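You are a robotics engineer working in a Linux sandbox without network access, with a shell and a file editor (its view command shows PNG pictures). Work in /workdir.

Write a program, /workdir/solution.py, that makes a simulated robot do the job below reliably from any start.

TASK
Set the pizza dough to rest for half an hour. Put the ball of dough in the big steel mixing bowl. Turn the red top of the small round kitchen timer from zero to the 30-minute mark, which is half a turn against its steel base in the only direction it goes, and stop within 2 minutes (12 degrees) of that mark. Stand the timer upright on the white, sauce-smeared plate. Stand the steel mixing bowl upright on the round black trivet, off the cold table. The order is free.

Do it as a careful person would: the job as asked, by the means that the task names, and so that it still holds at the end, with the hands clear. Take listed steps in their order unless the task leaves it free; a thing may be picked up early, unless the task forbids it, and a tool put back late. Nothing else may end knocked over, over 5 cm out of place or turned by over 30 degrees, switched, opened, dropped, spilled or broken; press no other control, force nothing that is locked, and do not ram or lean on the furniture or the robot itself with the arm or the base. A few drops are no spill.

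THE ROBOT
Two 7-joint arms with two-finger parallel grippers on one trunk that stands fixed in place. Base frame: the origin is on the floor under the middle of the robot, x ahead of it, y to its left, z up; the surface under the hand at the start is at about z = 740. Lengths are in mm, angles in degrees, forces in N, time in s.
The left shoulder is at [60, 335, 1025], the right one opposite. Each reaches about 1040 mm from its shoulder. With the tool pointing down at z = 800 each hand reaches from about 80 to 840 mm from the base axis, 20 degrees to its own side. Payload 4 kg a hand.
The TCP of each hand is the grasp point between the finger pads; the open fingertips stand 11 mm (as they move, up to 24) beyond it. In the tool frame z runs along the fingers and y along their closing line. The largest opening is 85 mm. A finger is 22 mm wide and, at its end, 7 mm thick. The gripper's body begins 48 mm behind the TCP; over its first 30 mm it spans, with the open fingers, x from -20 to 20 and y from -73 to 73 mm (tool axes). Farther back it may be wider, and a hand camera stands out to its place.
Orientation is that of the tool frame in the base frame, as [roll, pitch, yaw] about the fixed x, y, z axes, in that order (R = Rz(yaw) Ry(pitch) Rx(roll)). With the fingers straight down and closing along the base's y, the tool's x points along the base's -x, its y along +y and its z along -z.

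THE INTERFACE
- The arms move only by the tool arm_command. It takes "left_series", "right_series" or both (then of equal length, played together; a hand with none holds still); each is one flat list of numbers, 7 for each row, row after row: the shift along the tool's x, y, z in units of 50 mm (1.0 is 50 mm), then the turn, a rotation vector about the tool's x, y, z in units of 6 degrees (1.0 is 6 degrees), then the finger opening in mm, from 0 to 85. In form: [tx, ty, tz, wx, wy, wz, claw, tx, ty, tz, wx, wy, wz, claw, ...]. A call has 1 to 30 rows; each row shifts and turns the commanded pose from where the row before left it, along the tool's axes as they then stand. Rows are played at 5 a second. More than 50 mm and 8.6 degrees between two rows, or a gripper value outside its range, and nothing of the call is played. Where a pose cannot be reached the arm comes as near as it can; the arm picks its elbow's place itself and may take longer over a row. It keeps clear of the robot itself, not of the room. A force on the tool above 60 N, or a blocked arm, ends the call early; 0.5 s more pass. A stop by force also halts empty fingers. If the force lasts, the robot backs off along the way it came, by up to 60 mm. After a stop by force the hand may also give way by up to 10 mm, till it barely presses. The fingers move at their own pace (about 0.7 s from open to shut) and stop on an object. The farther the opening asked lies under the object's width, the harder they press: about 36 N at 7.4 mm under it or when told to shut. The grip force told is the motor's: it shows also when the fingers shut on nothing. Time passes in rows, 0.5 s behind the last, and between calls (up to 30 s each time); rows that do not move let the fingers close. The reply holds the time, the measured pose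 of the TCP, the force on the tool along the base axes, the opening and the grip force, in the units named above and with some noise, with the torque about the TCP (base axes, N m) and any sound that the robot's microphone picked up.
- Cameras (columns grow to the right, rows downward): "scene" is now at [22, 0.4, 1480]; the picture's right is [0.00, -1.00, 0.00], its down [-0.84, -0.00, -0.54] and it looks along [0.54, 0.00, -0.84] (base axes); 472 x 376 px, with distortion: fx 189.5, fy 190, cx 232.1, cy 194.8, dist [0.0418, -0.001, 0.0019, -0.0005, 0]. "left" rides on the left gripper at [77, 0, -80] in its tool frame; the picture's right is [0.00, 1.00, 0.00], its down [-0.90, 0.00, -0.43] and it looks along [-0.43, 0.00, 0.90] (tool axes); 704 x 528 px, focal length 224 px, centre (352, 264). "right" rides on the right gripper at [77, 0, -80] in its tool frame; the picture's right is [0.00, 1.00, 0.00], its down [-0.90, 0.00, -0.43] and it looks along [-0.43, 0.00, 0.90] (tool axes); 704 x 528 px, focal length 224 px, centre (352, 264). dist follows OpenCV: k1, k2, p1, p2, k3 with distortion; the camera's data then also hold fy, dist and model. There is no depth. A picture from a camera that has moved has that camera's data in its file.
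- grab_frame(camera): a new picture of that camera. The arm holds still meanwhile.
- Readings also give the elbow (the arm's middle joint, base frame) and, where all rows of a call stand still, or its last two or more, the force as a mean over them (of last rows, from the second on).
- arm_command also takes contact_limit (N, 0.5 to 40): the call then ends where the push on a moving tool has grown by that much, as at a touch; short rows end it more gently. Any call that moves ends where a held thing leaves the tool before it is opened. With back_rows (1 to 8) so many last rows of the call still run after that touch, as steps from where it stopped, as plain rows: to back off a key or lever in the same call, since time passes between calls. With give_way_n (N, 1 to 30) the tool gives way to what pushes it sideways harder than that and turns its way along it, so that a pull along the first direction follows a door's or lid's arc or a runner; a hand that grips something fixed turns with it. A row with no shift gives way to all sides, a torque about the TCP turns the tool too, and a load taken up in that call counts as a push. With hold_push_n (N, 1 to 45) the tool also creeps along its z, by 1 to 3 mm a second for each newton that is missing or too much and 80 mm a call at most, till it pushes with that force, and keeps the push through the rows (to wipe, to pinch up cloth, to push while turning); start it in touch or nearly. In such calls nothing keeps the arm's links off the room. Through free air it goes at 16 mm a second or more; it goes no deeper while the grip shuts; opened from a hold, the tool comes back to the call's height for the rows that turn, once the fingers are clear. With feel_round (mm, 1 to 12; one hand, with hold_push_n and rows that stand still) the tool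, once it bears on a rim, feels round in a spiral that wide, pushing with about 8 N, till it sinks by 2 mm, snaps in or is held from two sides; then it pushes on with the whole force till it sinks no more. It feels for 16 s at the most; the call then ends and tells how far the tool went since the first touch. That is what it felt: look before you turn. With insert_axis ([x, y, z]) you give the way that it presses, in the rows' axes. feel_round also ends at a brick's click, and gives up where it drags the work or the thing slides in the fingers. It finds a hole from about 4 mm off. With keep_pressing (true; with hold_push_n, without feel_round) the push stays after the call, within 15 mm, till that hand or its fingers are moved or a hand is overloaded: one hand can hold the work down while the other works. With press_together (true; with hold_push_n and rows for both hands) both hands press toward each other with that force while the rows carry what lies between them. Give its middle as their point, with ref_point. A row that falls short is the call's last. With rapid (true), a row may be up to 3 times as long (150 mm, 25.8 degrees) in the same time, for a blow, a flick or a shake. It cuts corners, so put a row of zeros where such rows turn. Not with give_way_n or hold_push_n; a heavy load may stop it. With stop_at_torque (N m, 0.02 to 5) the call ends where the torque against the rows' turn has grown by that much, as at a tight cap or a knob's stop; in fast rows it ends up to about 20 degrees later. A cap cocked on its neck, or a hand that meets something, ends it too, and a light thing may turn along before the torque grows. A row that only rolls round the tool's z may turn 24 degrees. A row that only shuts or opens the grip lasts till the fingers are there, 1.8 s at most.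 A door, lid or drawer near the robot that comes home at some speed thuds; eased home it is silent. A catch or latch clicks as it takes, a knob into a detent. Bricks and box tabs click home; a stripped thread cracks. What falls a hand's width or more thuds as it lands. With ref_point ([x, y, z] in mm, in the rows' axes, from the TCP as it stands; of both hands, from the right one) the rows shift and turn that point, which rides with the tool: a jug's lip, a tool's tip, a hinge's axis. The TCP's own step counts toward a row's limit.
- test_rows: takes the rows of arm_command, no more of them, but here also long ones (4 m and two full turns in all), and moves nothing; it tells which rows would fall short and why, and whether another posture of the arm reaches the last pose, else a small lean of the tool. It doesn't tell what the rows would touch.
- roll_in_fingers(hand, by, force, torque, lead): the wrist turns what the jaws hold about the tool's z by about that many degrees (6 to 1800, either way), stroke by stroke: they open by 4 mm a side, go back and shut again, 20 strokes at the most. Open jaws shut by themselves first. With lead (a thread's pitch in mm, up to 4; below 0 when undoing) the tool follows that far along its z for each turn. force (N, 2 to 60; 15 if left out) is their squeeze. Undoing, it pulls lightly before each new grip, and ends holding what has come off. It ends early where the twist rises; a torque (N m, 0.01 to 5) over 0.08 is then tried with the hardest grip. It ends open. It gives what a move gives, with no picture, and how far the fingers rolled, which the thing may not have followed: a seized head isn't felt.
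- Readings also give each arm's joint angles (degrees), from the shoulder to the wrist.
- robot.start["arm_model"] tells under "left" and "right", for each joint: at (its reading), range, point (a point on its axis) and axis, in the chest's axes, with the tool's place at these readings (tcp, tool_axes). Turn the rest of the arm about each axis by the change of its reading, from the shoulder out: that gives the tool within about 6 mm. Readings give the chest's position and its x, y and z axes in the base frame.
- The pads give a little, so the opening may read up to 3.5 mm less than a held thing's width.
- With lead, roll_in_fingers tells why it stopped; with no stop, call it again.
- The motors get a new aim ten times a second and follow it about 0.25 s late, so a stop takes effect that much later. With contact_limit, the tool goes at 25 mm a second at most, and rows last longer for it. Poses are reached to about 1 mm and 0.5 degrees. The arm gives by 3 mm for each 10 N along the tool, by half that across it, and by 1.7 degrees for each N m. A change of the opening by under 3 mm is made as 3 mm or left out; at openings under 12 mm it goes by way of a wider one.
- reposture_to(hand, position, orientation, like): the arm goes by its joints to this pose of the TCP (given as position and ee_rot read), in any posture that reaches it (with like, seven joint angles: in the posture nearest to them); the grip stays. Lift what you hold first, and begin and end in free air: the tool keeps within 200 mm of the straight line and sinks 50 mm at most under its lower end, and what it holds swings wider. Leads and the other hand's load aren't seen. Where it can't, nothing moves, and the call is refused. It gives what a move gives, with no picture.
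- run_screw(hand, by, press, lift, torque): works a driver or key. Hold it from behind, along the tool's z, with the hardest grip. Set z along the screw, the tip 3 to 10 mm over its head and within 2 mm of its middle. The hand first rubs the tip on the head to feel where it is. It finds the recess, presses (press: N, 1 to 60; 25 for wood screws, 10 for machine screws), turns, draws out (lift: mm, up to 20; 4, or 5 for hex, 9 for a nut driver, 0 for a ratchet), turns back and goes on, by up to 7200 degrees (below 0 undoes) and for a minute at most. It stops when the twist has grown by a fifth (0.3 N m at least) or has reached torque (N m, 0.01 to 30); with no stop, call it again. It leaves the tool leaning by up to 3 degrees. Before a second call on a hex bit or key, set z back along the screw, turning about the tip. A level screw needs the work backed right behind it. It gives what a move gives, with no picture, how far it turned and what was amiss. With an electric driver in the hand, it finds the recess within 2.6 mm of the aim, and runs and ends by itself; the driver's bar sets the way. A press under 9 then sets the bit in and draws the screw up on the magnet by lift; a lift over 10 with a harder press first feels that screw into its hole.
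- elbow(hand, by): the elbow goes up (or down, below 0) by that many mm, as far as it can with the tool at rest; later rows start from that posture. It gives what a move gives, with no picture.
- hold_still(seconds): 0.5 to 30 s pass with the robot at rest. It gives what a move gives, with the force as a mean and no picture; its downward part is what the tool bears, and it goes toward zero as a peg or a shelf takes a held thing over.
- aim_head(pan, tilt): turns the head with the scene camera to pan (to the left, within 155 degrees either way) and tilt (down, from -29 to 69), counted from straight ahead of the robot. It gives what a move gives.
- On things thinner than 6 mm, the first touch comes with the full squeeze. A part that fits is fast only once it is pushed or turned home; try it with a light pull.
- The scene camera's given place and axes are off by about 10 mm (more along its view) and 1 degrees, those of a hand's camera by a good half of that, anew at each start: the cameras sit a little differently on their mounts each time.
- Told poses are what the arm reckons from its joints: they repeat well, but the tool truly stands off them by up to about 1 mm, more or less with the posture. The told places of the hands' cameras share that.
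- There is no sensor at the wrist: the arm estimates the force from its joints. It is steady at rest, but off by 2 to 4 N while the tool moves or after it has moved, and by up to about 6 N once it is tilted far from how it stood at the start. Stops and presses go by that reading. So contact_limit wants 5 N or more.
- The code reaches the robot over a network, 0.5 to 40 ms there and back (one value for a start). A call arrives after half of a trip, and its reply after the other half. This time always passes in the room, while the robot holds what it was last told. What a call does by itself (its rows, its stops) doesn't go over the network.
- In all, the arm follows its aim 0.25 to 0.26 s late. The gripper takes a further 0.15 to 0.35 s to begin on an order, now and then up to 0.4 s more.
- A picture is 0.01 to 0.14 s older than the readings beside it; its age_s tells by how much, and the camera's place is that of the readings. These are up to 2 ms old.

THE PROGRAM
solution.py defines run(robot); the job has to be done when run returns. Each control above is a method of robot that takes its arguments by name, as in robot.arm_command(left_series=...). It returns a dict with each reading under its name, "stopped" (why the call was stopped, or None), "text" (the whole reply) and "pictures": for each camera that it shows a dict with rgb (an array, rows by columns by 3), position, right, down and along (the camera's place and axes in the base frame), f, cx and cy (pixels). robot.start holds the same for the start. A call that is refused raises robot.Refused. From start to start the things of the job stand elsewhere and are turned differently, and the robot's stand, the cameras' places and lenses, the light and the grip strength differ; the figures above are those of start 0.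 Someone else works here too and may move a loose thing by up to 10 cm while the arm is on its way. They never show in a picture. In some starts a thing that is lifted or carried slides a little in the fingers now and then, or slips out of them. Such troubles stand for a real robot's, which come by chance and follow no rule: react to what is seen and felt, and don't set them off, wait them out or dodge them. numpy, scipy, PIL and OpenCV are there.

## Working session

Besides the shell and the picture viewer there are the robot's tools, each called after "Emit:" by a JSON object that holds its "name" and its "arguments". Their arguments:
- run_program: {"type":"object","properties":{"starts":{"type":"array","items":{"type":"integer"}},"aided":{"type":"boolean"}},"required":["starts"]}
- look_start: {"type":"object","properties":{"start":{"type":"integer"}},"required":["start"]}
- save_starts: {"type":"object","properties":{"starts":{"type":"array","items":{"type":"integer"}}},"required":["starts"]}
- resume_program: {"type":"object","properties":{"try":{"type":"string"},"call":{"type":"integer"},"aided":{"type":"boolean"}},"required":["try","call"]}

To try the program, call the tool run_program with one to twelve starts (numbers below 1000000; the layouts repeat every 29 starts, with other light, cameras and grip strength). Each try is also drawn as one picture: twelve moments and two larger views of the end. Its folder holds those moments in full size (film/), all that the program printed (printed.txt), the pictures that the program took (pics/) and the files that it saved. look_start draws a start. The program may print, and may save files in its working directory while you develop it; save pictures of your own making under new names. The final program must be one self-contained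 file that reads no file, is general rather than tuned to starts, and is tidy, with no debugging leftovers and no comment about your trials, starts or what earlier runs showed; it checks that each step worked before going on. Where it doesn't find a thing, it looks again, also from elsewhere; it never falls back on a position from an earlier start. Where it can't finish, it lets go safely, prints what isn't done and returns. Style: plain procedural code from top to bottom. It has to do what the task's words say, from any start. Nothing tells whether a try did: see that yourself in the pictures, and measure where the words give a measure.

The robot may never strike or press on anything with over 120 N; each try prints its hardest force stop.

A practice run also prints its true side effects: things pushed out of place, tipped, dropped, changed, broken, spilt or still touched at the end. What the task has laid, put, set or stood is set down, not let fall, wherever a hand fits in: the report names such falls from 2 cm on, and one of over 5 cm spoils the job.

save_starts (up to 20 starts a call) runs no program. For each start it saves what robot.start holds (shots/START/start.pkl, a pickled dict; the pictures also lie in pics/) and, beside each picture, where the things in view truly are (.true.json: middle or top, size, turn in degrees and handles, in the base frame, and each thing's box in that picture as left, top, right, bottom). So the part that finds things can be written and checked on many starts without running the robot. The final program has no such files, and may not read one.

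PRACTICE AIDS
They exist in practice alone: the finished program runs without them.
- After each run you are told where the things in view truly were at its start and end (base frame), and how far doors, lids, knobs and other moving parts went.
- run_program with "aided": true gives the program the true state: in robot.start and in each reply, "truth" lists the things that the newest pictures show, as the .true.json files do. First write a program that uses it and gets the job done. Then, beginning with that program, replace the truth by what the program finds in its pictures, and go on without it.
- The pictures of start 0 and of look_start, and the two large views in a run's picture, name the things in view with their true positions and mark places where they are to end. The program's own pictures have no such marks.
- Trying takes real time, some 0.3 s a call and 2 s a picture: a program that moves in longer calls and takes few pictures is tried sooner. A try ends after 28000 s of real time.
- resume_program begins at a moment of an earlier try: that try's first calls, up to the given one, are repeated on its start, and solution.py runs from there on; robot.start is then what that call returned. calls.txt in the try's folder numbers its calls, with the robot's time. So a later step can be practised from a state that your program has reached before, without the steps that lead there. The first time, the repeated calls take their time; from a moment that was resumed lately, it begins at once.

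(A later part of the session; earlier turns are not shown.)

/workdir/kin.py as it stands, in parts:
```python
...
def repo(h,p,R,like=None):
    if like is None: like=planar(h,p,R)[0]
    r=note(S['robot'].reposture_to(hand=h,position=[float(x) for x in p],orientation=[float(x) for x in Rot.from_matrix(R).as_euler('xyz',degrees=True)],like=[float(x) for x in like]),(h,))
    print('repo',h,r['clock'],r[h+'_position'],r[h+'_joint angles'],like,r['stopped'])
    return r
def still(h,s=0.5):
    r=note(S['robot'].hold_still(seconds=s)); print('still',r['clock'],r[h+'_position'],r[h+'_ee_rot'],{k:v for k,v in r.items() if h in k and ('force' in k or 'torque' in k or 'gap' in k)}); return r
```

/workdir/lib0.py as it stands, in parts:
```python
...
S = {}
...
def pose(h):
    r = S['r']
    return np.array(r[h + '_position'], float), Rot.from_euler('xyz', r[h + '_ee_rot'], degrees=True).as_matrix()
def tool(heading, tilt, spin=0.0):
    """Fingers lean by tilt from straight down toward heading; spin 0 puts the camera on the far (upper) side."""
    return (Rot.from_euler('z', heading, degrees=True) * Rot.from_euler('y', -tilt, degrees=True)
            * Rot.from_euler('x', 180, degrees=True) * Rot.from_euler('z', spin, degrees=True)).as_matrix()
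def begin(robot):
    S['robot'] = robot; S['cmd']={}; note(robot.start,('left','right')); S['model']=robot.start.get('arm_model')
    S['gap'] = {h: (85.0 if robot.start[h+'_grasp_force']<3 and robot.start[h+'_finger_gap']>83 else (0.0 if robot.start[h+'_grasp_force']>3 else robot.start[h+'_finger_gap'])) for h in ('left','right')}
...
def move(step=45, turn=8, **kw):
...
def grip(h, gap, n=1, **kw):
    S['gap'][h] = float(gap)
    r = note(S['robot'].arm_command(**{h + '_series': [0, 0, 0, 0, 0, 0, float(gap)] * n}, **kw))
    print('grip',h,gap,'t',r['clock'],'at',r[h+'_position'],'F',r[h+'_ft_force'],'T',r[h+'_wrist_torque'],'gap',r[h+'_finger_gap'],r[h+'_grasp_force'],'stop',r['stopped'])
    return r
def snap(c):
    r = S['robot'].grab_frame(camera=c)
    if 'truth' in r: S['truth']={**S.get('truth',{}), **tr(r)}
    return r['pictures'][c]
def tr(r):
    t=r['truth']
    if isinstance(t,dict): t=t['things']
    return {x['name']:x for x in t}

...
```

```bash
cd /workdir; for D in $(ls -d runs/* | tail -8); do echo $D; grep -h -e RES -e '>>' $D/printed.txt | grep -v "as much as was" | cut -c1-150; done
```

```text
runs/008_start1
RES table by 30 speed 2 f 18 F [1.3, -0.4, 17.1] dial 4.0 z 0.0 grip 42.6
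RES table by 30 speed 6 f 18 F [3.0, -1.7, 18.5] dial 19.4 z -0.1 grip 42.1
RES plate by 30 speed 1 f 18 F [-0.9, -4.0, 17.4] dial 7.6 z 0.0 grip 43.4
RES plate by 30 speed 2 f 18 F [-0.4, -2.7, 17.0] dial 10.2 z -0.4 grip 42.5
RES plate by 30 speed 6 f 18 F [0.0, 0.2, 18.7] dial 16.2 z -0.5 grip 42.6
RES plate by 30 speed 3 f 32.0 F [-5.6, -0.2, 30.6] dial 29.2 z -1.2 grip 42.5
runs/008_start12
   >> ['left hand out of reach, approached as far as the arm can: row 8 (row 8: joint 6, 7 at its end (1 is at the shoulder); short by 8.0 mm and 8.0 
   >> ['left hand out of reach, approached as far as the arm can: row 1 (row 1: joint 6, 7 at its end (1 is at the shoulder); short by 4.0 mm and 7.0 
   >> ['left hand out of reach, approached as far as the arm can: row 8 (row 8: joint 6, 7 at its end (1 is at the shoulder); short by 18.0 mm and 0.0
   >> ['right hand out of reach, approached as far as the arm can: row 4 (row 4: joint 4 at its end (1 is at the shoulder); short by 25.0 mm and 1.0 d
   >> ['left hand out of reach, approached as far as the arm can: row 6 (row 6: joint 6, 7 at its end (1 is at the shoulder); short by 6.0 mm and 0.0 
   >> ['right hand out of reach, approached as far as the arm can: row 1 (row 1: joint 4 at its end (1 is at the shoulder); short by 30.0 mm and 7.0 d
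   >> ['right hand out of reach, approached as far as the arm can: row 1 (row 1: joint 4 at its end (1 is at the shoulder); short by 18.0 mm and 0.0 d
   >> ['right hand out of reach, approached as far as the arm can: row 1 (row 1: joint 4 at its end (1 is at the shoulder); short by 35.0 mm and 0.0 d
   >> ['right hand out of reach, approached as far as the arm can: row 2 (row 2: joint 4 at its end (1 is at the shoulder); short by 0.0 mm and 0.0 de
   >> ['right hand out of reach, approached as far as the arm can: row 1 (row 1: joint 4 at its end (1 is at the shoulder); short by 0.0 mm and 1.0 de
RES table by 30 speed 2 f 18 F [1.5, -1.7, -0.5] dial 0.0 z 23.8 grip 28.5
   >> ['right hand out of reach, approached as far as the arm can: row 1 (row 1: joint 4 at its end (1 is at the shoulder); short by 0.0 mm and 2.0 de
RES table by 30 speed 6 f 18 F [1.0, -0.9, -1.8] dial 0.0 z 21.6 grip 28.8
   >> ['right hand out of reach, approached as far as the arm can: row 17 (row 17: the arm would meet the other arm; short by 6.0 mm and 4.0 degrees)'
   >> ['right hand out of reach, approached as far as the arm can: row 2 (row 2: joint 7 at its end (1 is at the shoulder); short by 1.0 mm and 7.0 de
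   >> ['right hand out of reach, approached as far as the arm can: row 1 (row 1: joint 7 at its end (1 is at the shoulder); short by 1.0 mm and 7.0 de
   >> ['right hand out of reach, approached as far as the arm can: row 1 (row 1: joint 7 at its end (1 is at the shoulder); short by 0.0 mm and 8.0 de
   >> ['right hand out of reach, approached as far as the arm can: row 1 (row 1: joint 7 at its end (1 is at the shoulder); short by 0.0 mm and 8.0 de
   >> ['right hand out of reach, approached as far as the arm can: row 1 (row 1: joint 7 at its end (1 is at the shoulder); short by 0.0 mm and 7.0 de
RES plate by 30 speed 1 f 18 F [0.2, -4.5, 17.5] dial -0.7 z -32.2 grip 30.3
RES plate by 30 speed 2 f 18 F [0.7, -4.4, 16.9] dial -0.1 z -32.5 grip 30.2
RES plate by 30 speed 6 f 18 F [6.8, -2.4, 18.7] dial 0.0 z -32.2 grip 30.1
RES plate by 30 speed 3 f 22.6 F [5.5, -5.5, 22.8] dial 0.0 z -32.3 grip 30.3
   >> ['right hand out of reach, approached as far as the arm can: row 2 (row 2: the arm would meet the other arm; short by 12.0 mm and 0.0 degrees)']
   >> ['right hand out of reach, approached as far as the arm can: row 3 (row 3: the arm would meet the other arm; short by 41.0 mm and 5.0 degrees)']
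runs/008_start16
RES table by 30 speed 2 f 18 F [-1.3, 2.7, 16.5] dial 8.7 z 0.2 grip 44.4
RES table by 30 speed 6 f 18 F [-0.5, -2.0, 19.2] dial 14.2 z -0.3 grip 44.1
RES plate by 30 speed 1 f 18 F [0.5, 0.4, 18.3] dial 12.4 z -0.1 grip 44.9
RES plate by 30 speed 2 f 18 F [1.5, -0.3, 13.9] dial 10.7 z -0.3 grip 44.9
RES plate by 30 speed 6 f 18 F [2.0, 1.3, 19.2] dial 10.5 z -0.4 grip 44.5
RES plate by 30 speed 3 f 33.4 F [-1.0, 0.6, 30.4] dial 29.4 z -1.5 grip 44.9
runs/008_start24
RES table by 30 speed 2 f 18 F [-0.7, -1.3, 17.3] dial 24.8 z -0.9 grip 23.7
RES table by 30 speed 6 f 18 F [1.9, -4.3, 17.6] dial 28.8 z -1.2 grip 23.9
RES plate by 30 speed 1 f 18 F [-2.4, -2.7, 18.5] dial 23.8 z -0.8 grip 24.2
RES plate by 30 speed 2 f 18 F [1.0, -0.1, 16.3] dial 28.5 z -1.2 grip 23.8
RES plate by 30 speed 6 f 18 F [-0.5, 1.0, 16.6] dial 28.0 z -2.6 grip 23.6
RES plate by 30 speed 3 f 17.7 F [1.7, -1.2, 17.8] dial 24.7 z -3.7 grip 23.3
runs/008_start27
RES table by 30 speed 2 f 18 F [1.7, 2.1, 15.2] dial 8.2 z -0.6 grip 34.3
RES table by 30 speed 6 f 18 F [3.1, 0.2, 14.5] dial 17.7 z -1.0 grip 34.1
RES plate by 30 speed 1 f 18 F [-2.4, -0.9, 20.5] dial 9.3 z -2.3 grip 34.3
RES plate by 30 speed 2 f 18 F [-1.4, 2.7, 18.5] dial 9.5 z -3.1 grip 35.1
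RES plate by 30 speed 6 f 18 F [-0.4, -0.5, 18.8] dial 15.4 z -3.4 grip 34.9
RES plate by 30 speed 3 f 26.2 F [0.7, 2.2, 26.0] dial 14.7 z -4.3 grip 34.3
runs/008_start5
   >> ['stopped in row 6 (right hand): the held thing left the tool; the commanded pose is now the measured one']
RES table by 30 speed 2 f 18 F [0.1, 0.5, -0.4] dial 0.9 z 0.3 grip 19.6
RES table by 30 speed 6 f 18 F [-1.6, -2.7, 16.9] dial -0.3 z -32.1 grip 19.9
RES plate by 30 speed 1 f 18 F [-1.2, 0.4, 17.3] dial 23.1 z -0.3 grip 31.4
RES plate by 30 speed 2 f 18 F [-1.0, -0.1, 19.2] dial 25.3 z -0.7 grip 31.6
RES plate by 30 speed 6 f 18 F [-0.4, -0.9, 19.5] dial 27.7 z -1.1 grip 32.0
RES plate by 30 speed 3 f 24.0 F [-0.6, -0.3, 24.1] dial 29.5 z -2.1 grip 31.9
runs/008_start7
RES table by 30 speed 2 f 18 F [-0.7, -1.0, 17.9] dial 23.8 z -1.0 grip 25.5
RES table by 30 speed 6 f 18 F [0.2, -2.3, 17.0] dial 28.6 z -1.3 grip 25.8
RES plate by 30 speed 1 f 18 F [-2.6, -1.1, 15.4] dial 25.3 z -0.5 grip 25.9
RES plate by 30 speed 2 f 18 F [-1.9, 1.9, 16.2] dial 27.5 z -1.3 grip 25.3
RES plate by 30 speed 6 f 18 F [-2.4, 0.2, 19.3] dial 29.1 z -1.5 grip 25.3
RES plate by 30 speed 3 f 19.0 F [-2.3, 0.0, 19.3] dial 29.2 z -1.9 grip 25.4
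runs/008_start9
RES table by 30 speed 2 f 18 F [1.8, -2.1, 17.4] dial 16.4 z -1.2 grip 35.2
RES table by 30 speed 6 f 18 F [3.2, -0.1, 17.1] dial 24.5 z -1.6 grip 34.6
   >> ['stopped in row 12 (right hand): the held thing left the tool; the commanded pose is now the measured one']
RES plate by 30 speed 1 f 18 F [-1.5, -0.3, 16.5] dial 18.0 z -1.3 grip 35.3
RES plate by 30 speed 2 f 18 F [0.0, -0.5, 17.2] dial 25.9 z -1.8 grip 34.7
RES plate by 30 speed 6 f 18 F [-0.1, -0.1, 17.3] dial 28.4 z -2.1 grip 34.6
RES plate by 30 speed 3 f 26.0 F [-0.6, -3.0, 28.3] dial 29.9 z -2.8 grip 34.4
```

```bash
cd /workdir; ls runs; sed -n '10,32p' runs/008_start5/printed.txt | sed 's/ T \[[^]]*\]//; s/ J \[.*//' | cut -c1-170; echo; sed -n '18,30p' runs/008_start9/printed.txt | sed 's/ T \[[^]]*\]//; s/ J \[.*//'| cut -c1-170; python3 -c "
import pickle
for s in (5,9,12,24):
    L=pickle.load(open(f'runs/008_start{s}/log.pkl','rb')); prev={}
    for e in L:
        for n in ('kitchen timer','side plate','steel mixing bowl','trivet','dough ball'):
            c=e['truth'][n]['centre']+[e['truth'][n].get('yaw')]
            if n in prev and prev[n]!=c: print(s,e['tag'],n,prev[n],'->',c, e['pose'][0] if e['pose'] else '')
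            prev[n]=c
"
```

```text
003_start0
004_start0
005_start0
006_start2
007_start26
008_start1
008_start12
008_start16
008_start24
008_start27
008_start5
008_start7
008_start9
move right t 16.5 at [594.1 -17.1 858.7] err [ 0.1  0.9 -1.3] 0.5 F [-0.2, -0.1, 0.0] gap 85.3 0.1
move right t 17.4 at [593.8 -17.3 834.1] err [-0.2  0.7 -0.9] 0.2 F [0.8, 0.6, 0.8] gap 85.3 0.1
move right t 18.4 at [588.1 -75.4 834.8] err [ 0.1  0.6 -0.2] 0.1 F [-0.4, 0.2, 0.7] gap 85.3 0.1
   >> ["stopped in row 1 (right hand): the force on the tool changed by as much as was asked; the commanded pose now lies on the row's line, as far along as the tool got"
move right t 20.5 at [588.6 -75.7 804. ] err [0.6 0.3 8. ] 0.2 F [0.7, -0.4, 0.1] gap 85.3 0.0
grip right 0 t 22.4 at [589.5, -75.6, 807.0] F [-0.1, -1.1, 4.6] gap 58.5 31.8 stop None
grip right 0 t 23.9 at [590.6, -74.9, 806.1] F [-2.0, -1.6, 16.7] gap 57.7 28.8 stop None
   >> ['stopped in row 6 (right hand): the held thing left the tool; the commanded pose is now the measured one']
move right t 25.6 at [589.6 -74.2 796.3] err [1.6 1.8 0.3] 21.9 F [0.1, 0.5, -0.4] gap 0.0 19.6
RES table by 30 speed 2 f 18 F [0.1, 0.5, -0.4] dial 0.9 z 0.3 grip 19.6
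move right t 27.9 at [590.1 -77.1 763.9] err [  2.1  -1.1 -32.1] 0.2 F [-1.6, -2.7, 16.9] gap 0.0 19.9
RES table by 30 speed 6 f 18 F [-1.6, -2.7, 16.9] dial -0.3 z -32.1 grip 19.9
move right t 29.2 at [588.7 -76.  802.9] err [  0.7   0.  -42.1] 0.2 F [0.9, -0.3, -1.2] gap 0.0 19.8
move right t 32.5 at [ 439.4 -365.1  832.8] err [-0.6 -1.1  0.8] 0.0 F [-0.4, -0.9, -0.4] gap 0.0 19.7
move right t 33.3 at [ 439.9 -364.7  832.9] err [-0.1 -0.7  0.9] 0.1 F [-0.2, -0.7, -0.5] gap 0.0 19.6
move right t 35.5 at [ 440.1 -364.4  790.8] err [ 0.1 -0.4  0.8] 0.1 F [-0.7, -0.3, 0.3] gap 0.0 19.6
   T {'name': 'kitchen timer', 'centre': [528.0, -99.0, 757.0], 'yaw': 129.0, 'tilt': 0, 'foot_top_z': [740.0, 774.0]}
grip right 85 t 37.0 at [440.2, -364.4, 790.7] F [-0.7, -0.4, 0.4] gap 85.3 0.1 stop None
move right t 40.1 at [528.2 -99.8 796.1] err [ 0.2 -0.8  0.1] 0.5 F [-0.1, -1.0, -0.3] gap 85.3 0.0
move right t 42.3 at [528.2 -99.8 796.9] err [ 0.2 -0.8  0.9] 0.3 F [-0.6, 0.3, -0.1] gap 85.3 0.0
move right t 44.4 at [528.4 -99.9 796.4] err [ 0.4 -0.9  0.4] 0.3 F [0.0, -0.4, -0.9] gap 85.3 0.0
move right t 46.6 at [528.3 -99.9 796.6] err [ 0.3 -0.9  0.6] 0.2 F [-0.4, -0.1, 0.2] gap 85.3 0.1
move right t 48.7 at [528.3 -99.1 796.2] err [ 0.3 -0.1  0.2] 0.2 F [0.6, 0.0, -0.2] gap 85.3 0.1

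move right t 29.2 at [523.6  32.5 794.4] err [ 2.6  3.5 -1.6] 0.9 F [3.2, -0.1, 17.1] gap 61.9 34.6
RES table by 30 speed 6 f 18 F [3.2, -0.1, 17.1] dial 24.5 z -1.6 grip 34.6
move right t 30.5 at [520.7  29.8 831.8] err [ -0.3   0.8 -13.2] 0.5 F [0.6, -1.2, -1.2] gap 61.9 34.4
   >> ['stopped in row 12 (right hand): the held thing left the tool; the commanded pose is now the measured one']
move right t 33.5 at [ 505.5 -253.8  832. ] err [-2.5  0.2  0. ] 0.2 F [0.5, -0.2, -0.5] gap 42.6 1.8
move right t 34.2 at [ 508.1 -254.4  832. ] err [ 0.1 -0.4  0. ] 0.1 F [0.8, 0.2, -0.6] gap 0.0 22.7
   >> ["stopped in row 1 (right hand): the force on the tool changed by as much as was asked; the commanded pose now lies on the row's line, as far along as the tool got"
move right t 35.3 at [ 508.9 -254.1  829.5] err [ 0.9 -0.1 39.5] 0.1 F [0.8, -0.1, 1.5] gap 0.0 22.9
   T {'name': 'kitchen timer', 'centre': [509.0, -224.0, 763.0], 'yaw': -81.0, 'tilt': 0, 'foot_top_z': [746.0, 781.0]}
grip right 85 t 36.8 at [508.3, -253.5, 829.2] F [1.2, -0.4, -0.4] gap 85.1 0.1 stop None
move right t 39.9 at [ 513.4 -208.8  802.1] err [-0.6  0.2  0.1] 0.3 F [1.5, -0.9, 0.2] gap 85.1 0.0
move right t 42.0 at [ 513.3 -208.9  801.8] err [-0.7  0.1 -0.2] 0.2 F [0.4, -0.8, 0.3] gap 85.1 0.0
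move right t 44.1 at [ 513.5 -208.9  801.3] err [-0.5  0.1 -0.7] 0.2 F [0.4, 0.1, -0.4] gap 85.1 0.0
5 timer kitchen timer [594.0, -18.0, 757.0, 135.0] -> [588.0, -76.0, 757.0, 132.0] [593.8 -17.3 834.1]
5 carry kitchen timer [588.0, -76.0, 757.0, 132.0] -> [528.0, -99.0, 757.0, 129.0] [ 439.4 -365.1  832.8]
5 timer2 kitchen timer [528.0, -99.0, 757.0, 129.0] -> [531.0, -96.0, 757.0, 115.0] [527.7 -99.8 839.1]
9 dough steel mixing bowl [748.0, 209.0, 802.0, 176.0] -> [838.0, 209.0, 802.0, 176.0] [756.7 -18.  861.7]
9 carry kitchen timer [521.0, 29.0, 757.0, -66.0] -> [509.0, -222.0, 763.0, -82.0] [ 505.5 -253.8  832. ]
9 carry side plate [508.0, -254.0, 750.0, -129.0] -> [508.0, -254.0, 750.0, -128.0] [ 505.5 -253.8  832. ]
9 scan kitchen timer [509.0, -222.0, 763.0, -82.0] -> [514.0, -209.0, 763.0, -81.0] [ 513.4 -208.8  802.1]
9 scan side plate [508.0, -254.0, 750.0, -128.0] -> [509.0, -249.0, 750.0, -129.0] [ 513.4 -208.8  802.1]
9 timer2 kitchen timer [514.0, -209.0, 763.0, -81.0] -> [516.0, -208.0, 763.0, -99.0] [ 512.9 -208.6  845. ]
9 timer2 side plate [509.0, -249.0, 750.0, -129.0] -> [507.0, -248.0, 750.0, -132.0] [ 512.9 -208.6  845. ]
12 scan kitchen timer [513.0, 212.0, 757.0, -91.0] -> [454.0, 247.0, 64.0, -83.0] [517.5 206.1 792.8]
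12 scan side plate [620.0, 25.0, 750.0, 174.0] -> [646.0, 86.0, 750.0, 176.0] [517.5 206.1 792.8]
12 scan kitchen timer [454.0, 247.0, 64.0, -83.0] -> [496.0, 248.0, 31.0, -88.0] [517.  205.8 793.2]
24 dough steel mixing bowl [747.0, 199.0, 802.0, 0.0] -> [740.0, 192.0, 806.0, 6.0] [706.3  29.9 861.9]
24 plate steel mixing bowl [740.0, 192.0, 806.0, 6.0] -> [740.0, 191.0, 806.0, 6.0] [ 410.4 -267.6  899.7]
24 timer steel mixing bowl [740.0, 191.0, 806.0, 6.0] -> [743.0, 196.0, 802.0, -17.0] [510.2 112.8 858.7]
24 carry kitchen timer [510.0, 113.0, 757.0, -146.0] -> [468.0, -268.0, 796.0, -153.0] [ 467.7 -268.5  833.5]
24 scan kitchen timer [468.0, -268.0, 796.0, -153.0] -> [469.0, -267.0, 763.0, -153.0] [ 468.4 -267.7  802.4]
24 held kitchen timer [469.0, -267.0, 763.0, -153.0] -> [468.0, -267.0, 763.0, -153.0] [ 467.9 -268.4  803. ]
24 timer2 kitchen timer [468.0, -267.0, 763.0, -153.0] -> [467.0, -278.0, 763.0, -163.0] [ 467.3 -268.6  849.8]
```

View /workdir/runs/008_start5/film.png

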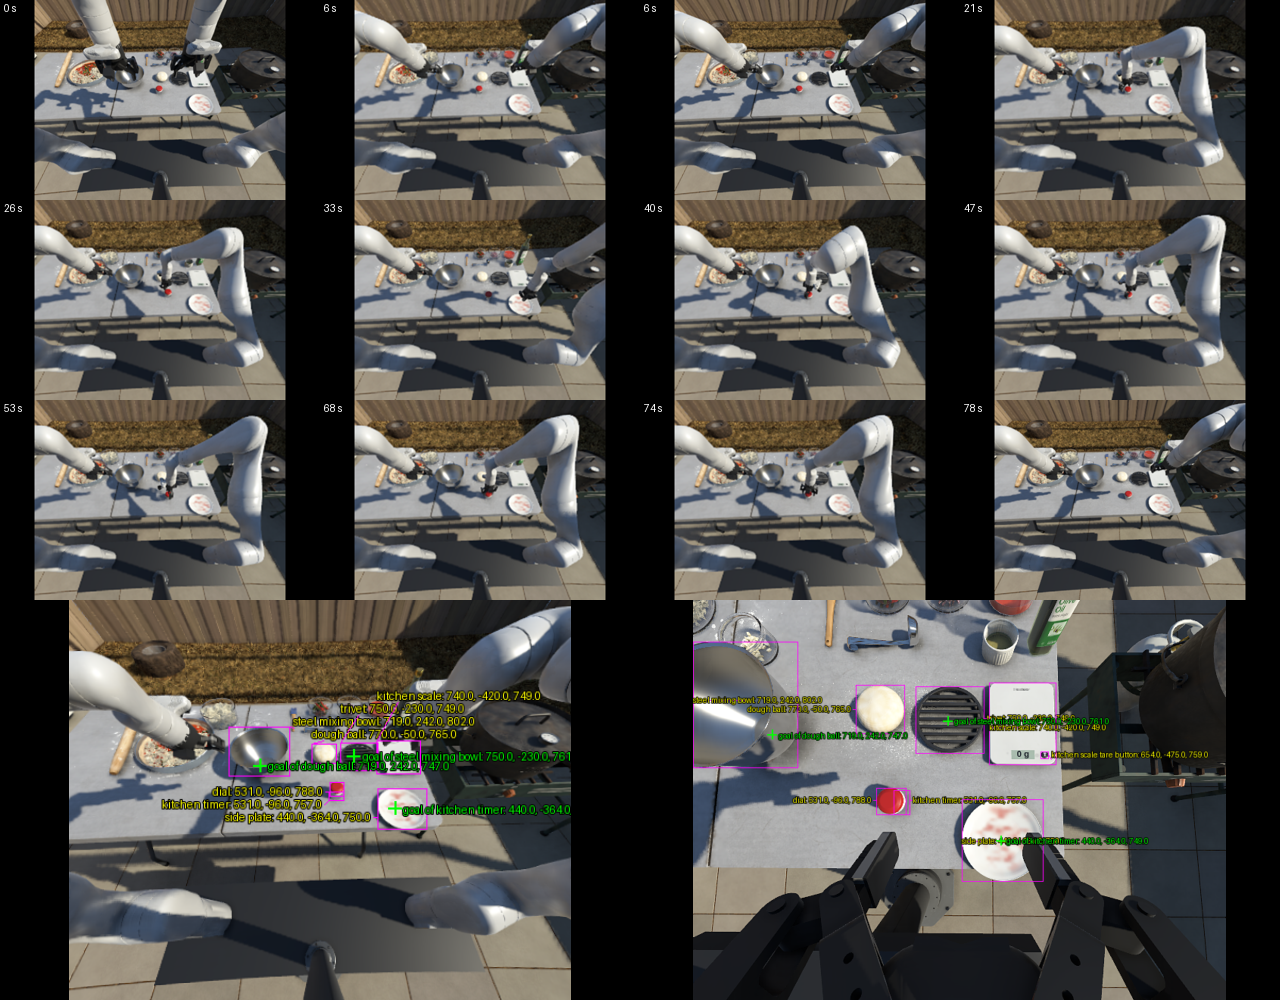

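```bash
cd /workdir; cat > e7.py <<'E'
def dial():
    T=tr(S['r']); return T['dial']['now'],T['kitchen timer']['yaw']
def run(robot):
    begin(robot); S['truth']=tr(robot.start)
    C=lambda n: np.array(S['truth'][n]['centre'])
    repo('left',[520,400,1080],tool(0,25))
    repo('right',[520,-330,1080],tool(0,25))
    t=C('kitchen timer')
    move(right=([t[0],t[1],860],tool(40,0))); still('right',3); snap('right')
    for z,gap,f,speed in ((796,0,18,6),(801,0,18,6),(798,58,18,6),(798,0,18,12),(798,0,18,24),(799,0,-0.7,6),(799,0,-0.85,12)):
        t=np.array(tr(S['r'])['kitchen timer']['centre']); p=np.array([t[0],t[1],z])
        move(right=([t[0],t[1],835],tool(70,0)))
        move(right=(p,None),step=15)
        grip('right',gap); g=S['r']['right_grasp_force']; z0=S['r']['right_position'][2]
        if f<0: f=-f*g
        a=dial()
        grip('right',gap,5,hold_push_n=f)
        move(right=(p,tool(22,0)),turn=speed+.01,hold_push_n=f); b=dial(); r=S['r']
        grip('right',85); c=dial()
        print('RES z',z0,'gap',gap,r['right_finger_gap'],'grip',g,'f',round(f,1),'speed',speed,'F',r['right_ft_force'],'dial of 48:',round(b[0]-a[0],1),round(c[0]-a[0],1),'base',b[1]-a[1],'sank',round(z0-r['right_position'][2],1))
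        move(right=(p+[0,0,60],None)); S['cmd']['right']=pose('right')
    print(' '*3000)
E
sed -i 's/(798,0,18,24)/(798,0,18,16)/' e7.py; cat lib0.py kin.py e7.py > solution.py
```

```text
(no output)
```

Emit:
{"name": "run_program", "arguments": {"starts": [16,24,27], "aided": true}}

```text
start 16: the program ran to its end; ended at 96 s after 54 calls; force stops 0; side effects: none; picture: runs/009_start16/film.png
truly, at the start (base frame, mm): dough ball middle [820.0, 0.0, 765.0]; steel mixing bowl middle [737.0, 281.0, 802.0], turned -144.0 degrees; dial middle [597.0, -128.0, 788.0], turned to 0.0 degrees (shut 0.0, open 355.0); kitchen timer middle [597.0, -128.0, 757.0], turned 154.0 degrees; side plate middle [531.0, -330.0, 750.0], turned 154.0 degrees; trivet middle [800.0, -180.0, 749.0], turned -90.0 degrees
truly, at the end (base frame, mm): dough ball middle [820.0, 0.0, 765.0]; steel mixing bowl middle [737.0, 281.0, 802.0], turned -144.0 degrees; dial middle [631.0, -118.0, 788.0], turned to 264.3 degrees (shut 0.0, open 355.0); kitchen timer middle [631.0, -118.0, 757.0], turned 89.0 degrees; side plate middle [531.0, -330.0, 750.0], turned 154.0 degrees; trivet middle [800.0, -180.0, 749.0], turned -90.0 degrees; kitchen scale middle [790.0, -370.0, 749.0], turned -90.0 degrees; kitchen scale tare button middle [704.0, -425.0, 759.0], slid to -0.0 (shut 0.0, open 2.0); sauce ladle middle [1020.0, 0.0, 770.0], turned -82.0 degrees; oil ramekin middle [1005.0, -310.0, 763.0], turned -90.0 degrees
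truly, parts that move: dial turns from 0 (shut) to 355 (open) degrees: 0 at the start, 0 to 264.5 on the way, 264.3 at the end; kitchen scale tare button slides from 0 (shut) to 2 (open) mm: -0 at the start, -0 to -0 on the way, -0 at the end

start 24: the program ran to its end; ended at 97 s after 54 calls; force stops 0; side effects: none; picture: runs/009_start24/film.png
truly, at the start (base frame, mm): dough ball middle [770.0, 0.0, 765.0]; steel mixing bowl middle [747.0, 199.0, 802.0], turned 0.0 degrees; dial middle [510.0, 113.0, 788.0], turned to 0.0 degrees (shut 0.0, open 355.0); kitchen timer middle [510.0, 113.0, 757.0], turned -146.0 degrees; side plate middle [470.0, -268.0, 750.0], turned -118.0 degrees; trivet middle [750.0, -180.0, 749.0], turned -90.0 degrees
truly, at the end (base frame, mm): dough ball middle [770.0, 0.0, 765.0]; steel mixing bowl middle [747.0, 199.0, 802.0], turned 0.0 degrees; dial middle [525.0, 131.0, 788.0], turned to 290.3 degrees (shut 0.0, open 355.0); kitchen timer middle [525.0, 131.0, 757.0], turned 180.0 degrees; side plate middle [470.0, -268.0, 750.0], turned -118.0 degrees; trivet middle [750.0, -180.0, 749.0], turned -90.0 degrees
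truly, parts that move: dial turns from 0 (shut) to 355 (open) degrees: 0 at the start, 0 to 290.6 on the way, 290.3 at the end; kitchen scale tare button slides from 0 (shut) to 2 (open) mm: -0 at the start, -0 to -0 on the way, -0 at the end

start 27: the program ran to its end; ended at 103 s after 54 calls; force stops 0; side effects: none; picture: runs/009_start27/film.png
truly, at the start (base frame, mm): dough ball middle [770.0, 0.0, 765.0]; steel mixing bowl middle [679.0, 272.0, 802.0], turned -109.0 degrees; dial middle [416.0, 45.0, 788.0], turned to 0.0 degrees (shut 0.0, open 355.0); kitchen timer middle [416.0, 45.0, 757.0], turned 173.0 degrees; side plate middle [474.0, -361.0, 750.0], turned 114.0 degrees; trivet middle [750.0, -180.0, 749.0], turned -90.0 degrees
truly, at the end (base frame, mm): dough ball middle [770.0, 0.0, 765.0]; steel mixing bowl middle [679.0, 272.0, 802.0], turned -109.0 degrees; dial middle [437.0, 63.0, 788.0], turned to 255.7 degrees (shut 0.0, open 355.0); kitchen timer middle [437.0, 63.0, 757.0], turned 100.0 degrees; side plate middle [474.0, -361.0, 750.0], turned 114.0 degrees; trivet middle [750.0, -180.0, 749.0], turned -90.0 degrees
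truly, parts that move: dial turns from 0 (shut) to 355 (open) degrees: 0 at the start, 0 to 256.1 on the way, 255.7 at the end; kitchen scale tare button slides from 0 (shut) to 2 (open) mm: -0 at the start, -0 to -0 on the way, -0 at the end
```

```bash
cd /workdir; for D in $(ls -d runs/* | tail -3); do echo $D; grep -h -e RES -e '>>' $D/printed.txt | grep -v "as much as was" | cut -c1-150; done
```

```text
runs/009_start16
RES z 796.0 gap 0 61.6 grip 43.5 f 18 speed 6 F [-0.5, -1.0, 18.0] dial of 48: 34.6 34.3 base -13.0 sank 0.3
RES z 800.7 gap 0 61.9 grip 44.5 f 18 speed 6 F [0.8, 0.5, 16.0] dial of 48: 28.4 28.1 base -20.0 sank 0.2
RES z 797.8 gap 58 61.1 grip 17.6 f 18 speed 6 F [-2.9, 0.4, 16.1] dial of 48: 43.9 43.7 base -3.0 sank 2.3
RES z 797.8 gap 0 61.9 grip 43.7 f 18 speed 12 F [-0.1, 1.9, 17.9] dial of 48: 34.6 34.3 base -13.0 sank 0.1
RES z 798.4 gap 0 61.6 grip 44.2 f 18 speed 16 F [0.3, 0.9, 15.2] dial of 48: 36.1 35.8 base -11.0 sank 0.0
RES z 798.2 gap 0 61.6 grip 44.1 f 30.9 speed 6 F [-5.4, -1.0, 31.2] dial of 48: 45.7 45.4 base -3.0 sank 0.7
RES z 798.1 gap 0 61.9 grip 44.2 f 37.6 speed 12 F [-10.2, -4.0, 35.3] dial of 48: 46.0 45.9 base -2.0 sank 0.6
runs/009_start24
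RES z 796.9 gap 0 62.0 grip 23.5 f 18 speed 6 F [-0.5, -3.5, 18.0] dial of 48: 41.3 41.1 base -6.0 sank 1.6
RES z 801.4 gap 0 61.2 grip 23.6 f 18 speed 6 F [-2.4, -3.0, 19.4] dial of 48: 41.2 40.9 base -6.0 sank 1.1
RES z 798.9 gap 58 62.0 grip 18.3 f 18 speed 6 F [-0.2, -2.1, 15.3] dial of 48: 38.5 38.2 base -7.0 sank 5.4
RES z 797.2 gap 0 61.6 grip 23.7 f 18 speed 12 F [-2.3, -3.3, 18.6] dial of 48: 42.4 42.1 base -3.0 sank 2.0
RES z 798.2 gap 0 62.0 grip 23.7 f 18 speed 16 F [-1.2, -3.4, 18.2] dial of 48: 44.2 44.0 base -3.0 sank 1.1
RES z 799.5 gap 0 61.6 grip 23.6 f 16.5 speed 6 F [0.5, -3.4, 17.5] dial of 48: 43.1 42.9 base -4.0 sank 1.0
RES z 799.8 gap 0 61.6 grip 23.9 f 20.3 speed 12 F [-1.8, -3.5, 20.0] dial of 48: 44.3 44.1 base 356.0 sank 1.5
runs/009_start27
RES z 796.1 gap 0 61.7 grip 34.3 f 18 speed 6 F [1.6, -1.7, 17.1] dial of 48: 24.7 24.4 base -24.0 sank 0.8
RES z 801.3 gap 0 62.0 grip 34.0 f 18 speed 6 F [1.2, -0.8, 16.7] dial of 48: 31.0 30.7 base -16.0 sank 0.5
RES z 798.7 gap 58 61.1 grip 20.6 f 18 speed 6 F [-1.0, -2.5, 16.2] dial of 48: 42.1 41.9 base -5.0 sank 2.0
RES z 797.7 gap 0 62.0 grip 34.5 f 18 speed 12 F [1.0, -1.0, 17.2] dial of 48: 36.5 36.2 base -12.0 sank 0.6
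RES z 798.2 gap 0 61.7 grip 34.2 f 18 speed 16 F [0.9, -0.5, 18.2] dial of 48: 39.8 39.5 base -7.0 sank 0.7
RES z 798.7 gap 0 61.7 grip 34.8 f 24.4 speed 6 F [-3.2, -2.2, 25.5] dial of 48: 44.4 44.2 base -4.0 sank 0.6
RES z 800.6 gap 0 62.0 grip 34.6 f 29.4 speed 12 F [-3.5, -3.2, 27.0] dial of 48: 42.2 42.0 base -5.0 sank 1.6
```

```bash
cd /workdir; cat > data.py <<'E'
import pickle,glob,numpy as np,cv2
def logs(pat='runs/008_*'):
    for d in sorted(glob.glob(pat)):
        try: yield d.split('/')[1],pickle.load(open(d+'/log.pkl','rb'))
        except FileNotFoundError: pass
def grid(ims,cols,out,sc=1):
    ims=[cv2.resize(np.ascontiguousarray(i),None,fx=sc,fy=sc,interpolation=cv2.INTER_AREA if sc<1 else cv2.INTER_CUBIC) for i in ims]
    while len(ims)%cols: ims.append(np.zeros_like(ims[0]))
    cv2.imwrite(out,np.vstack([np.hstack(ims[i:i+cols]) for i in range(0,len(ims),cols)])[:,:,::-1])
E
python3 -c "
from data import *
a=[];b=[]
for n,L in logs():
    if n.endswith('12'): continue
    a+=[e['pic']['rgb'][:400] for e in L if e['tag']=='survey' and e['cam']!='scene']
    b+=[e['pic']['rgb'][200:400,250:450] for e in L if e['tag'] in('scan','held')]
grid(a[:12],4,'pics/a.png',0.7); grid(b,7,'pics/b.png',1)
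"
```

```text
(no output)
```

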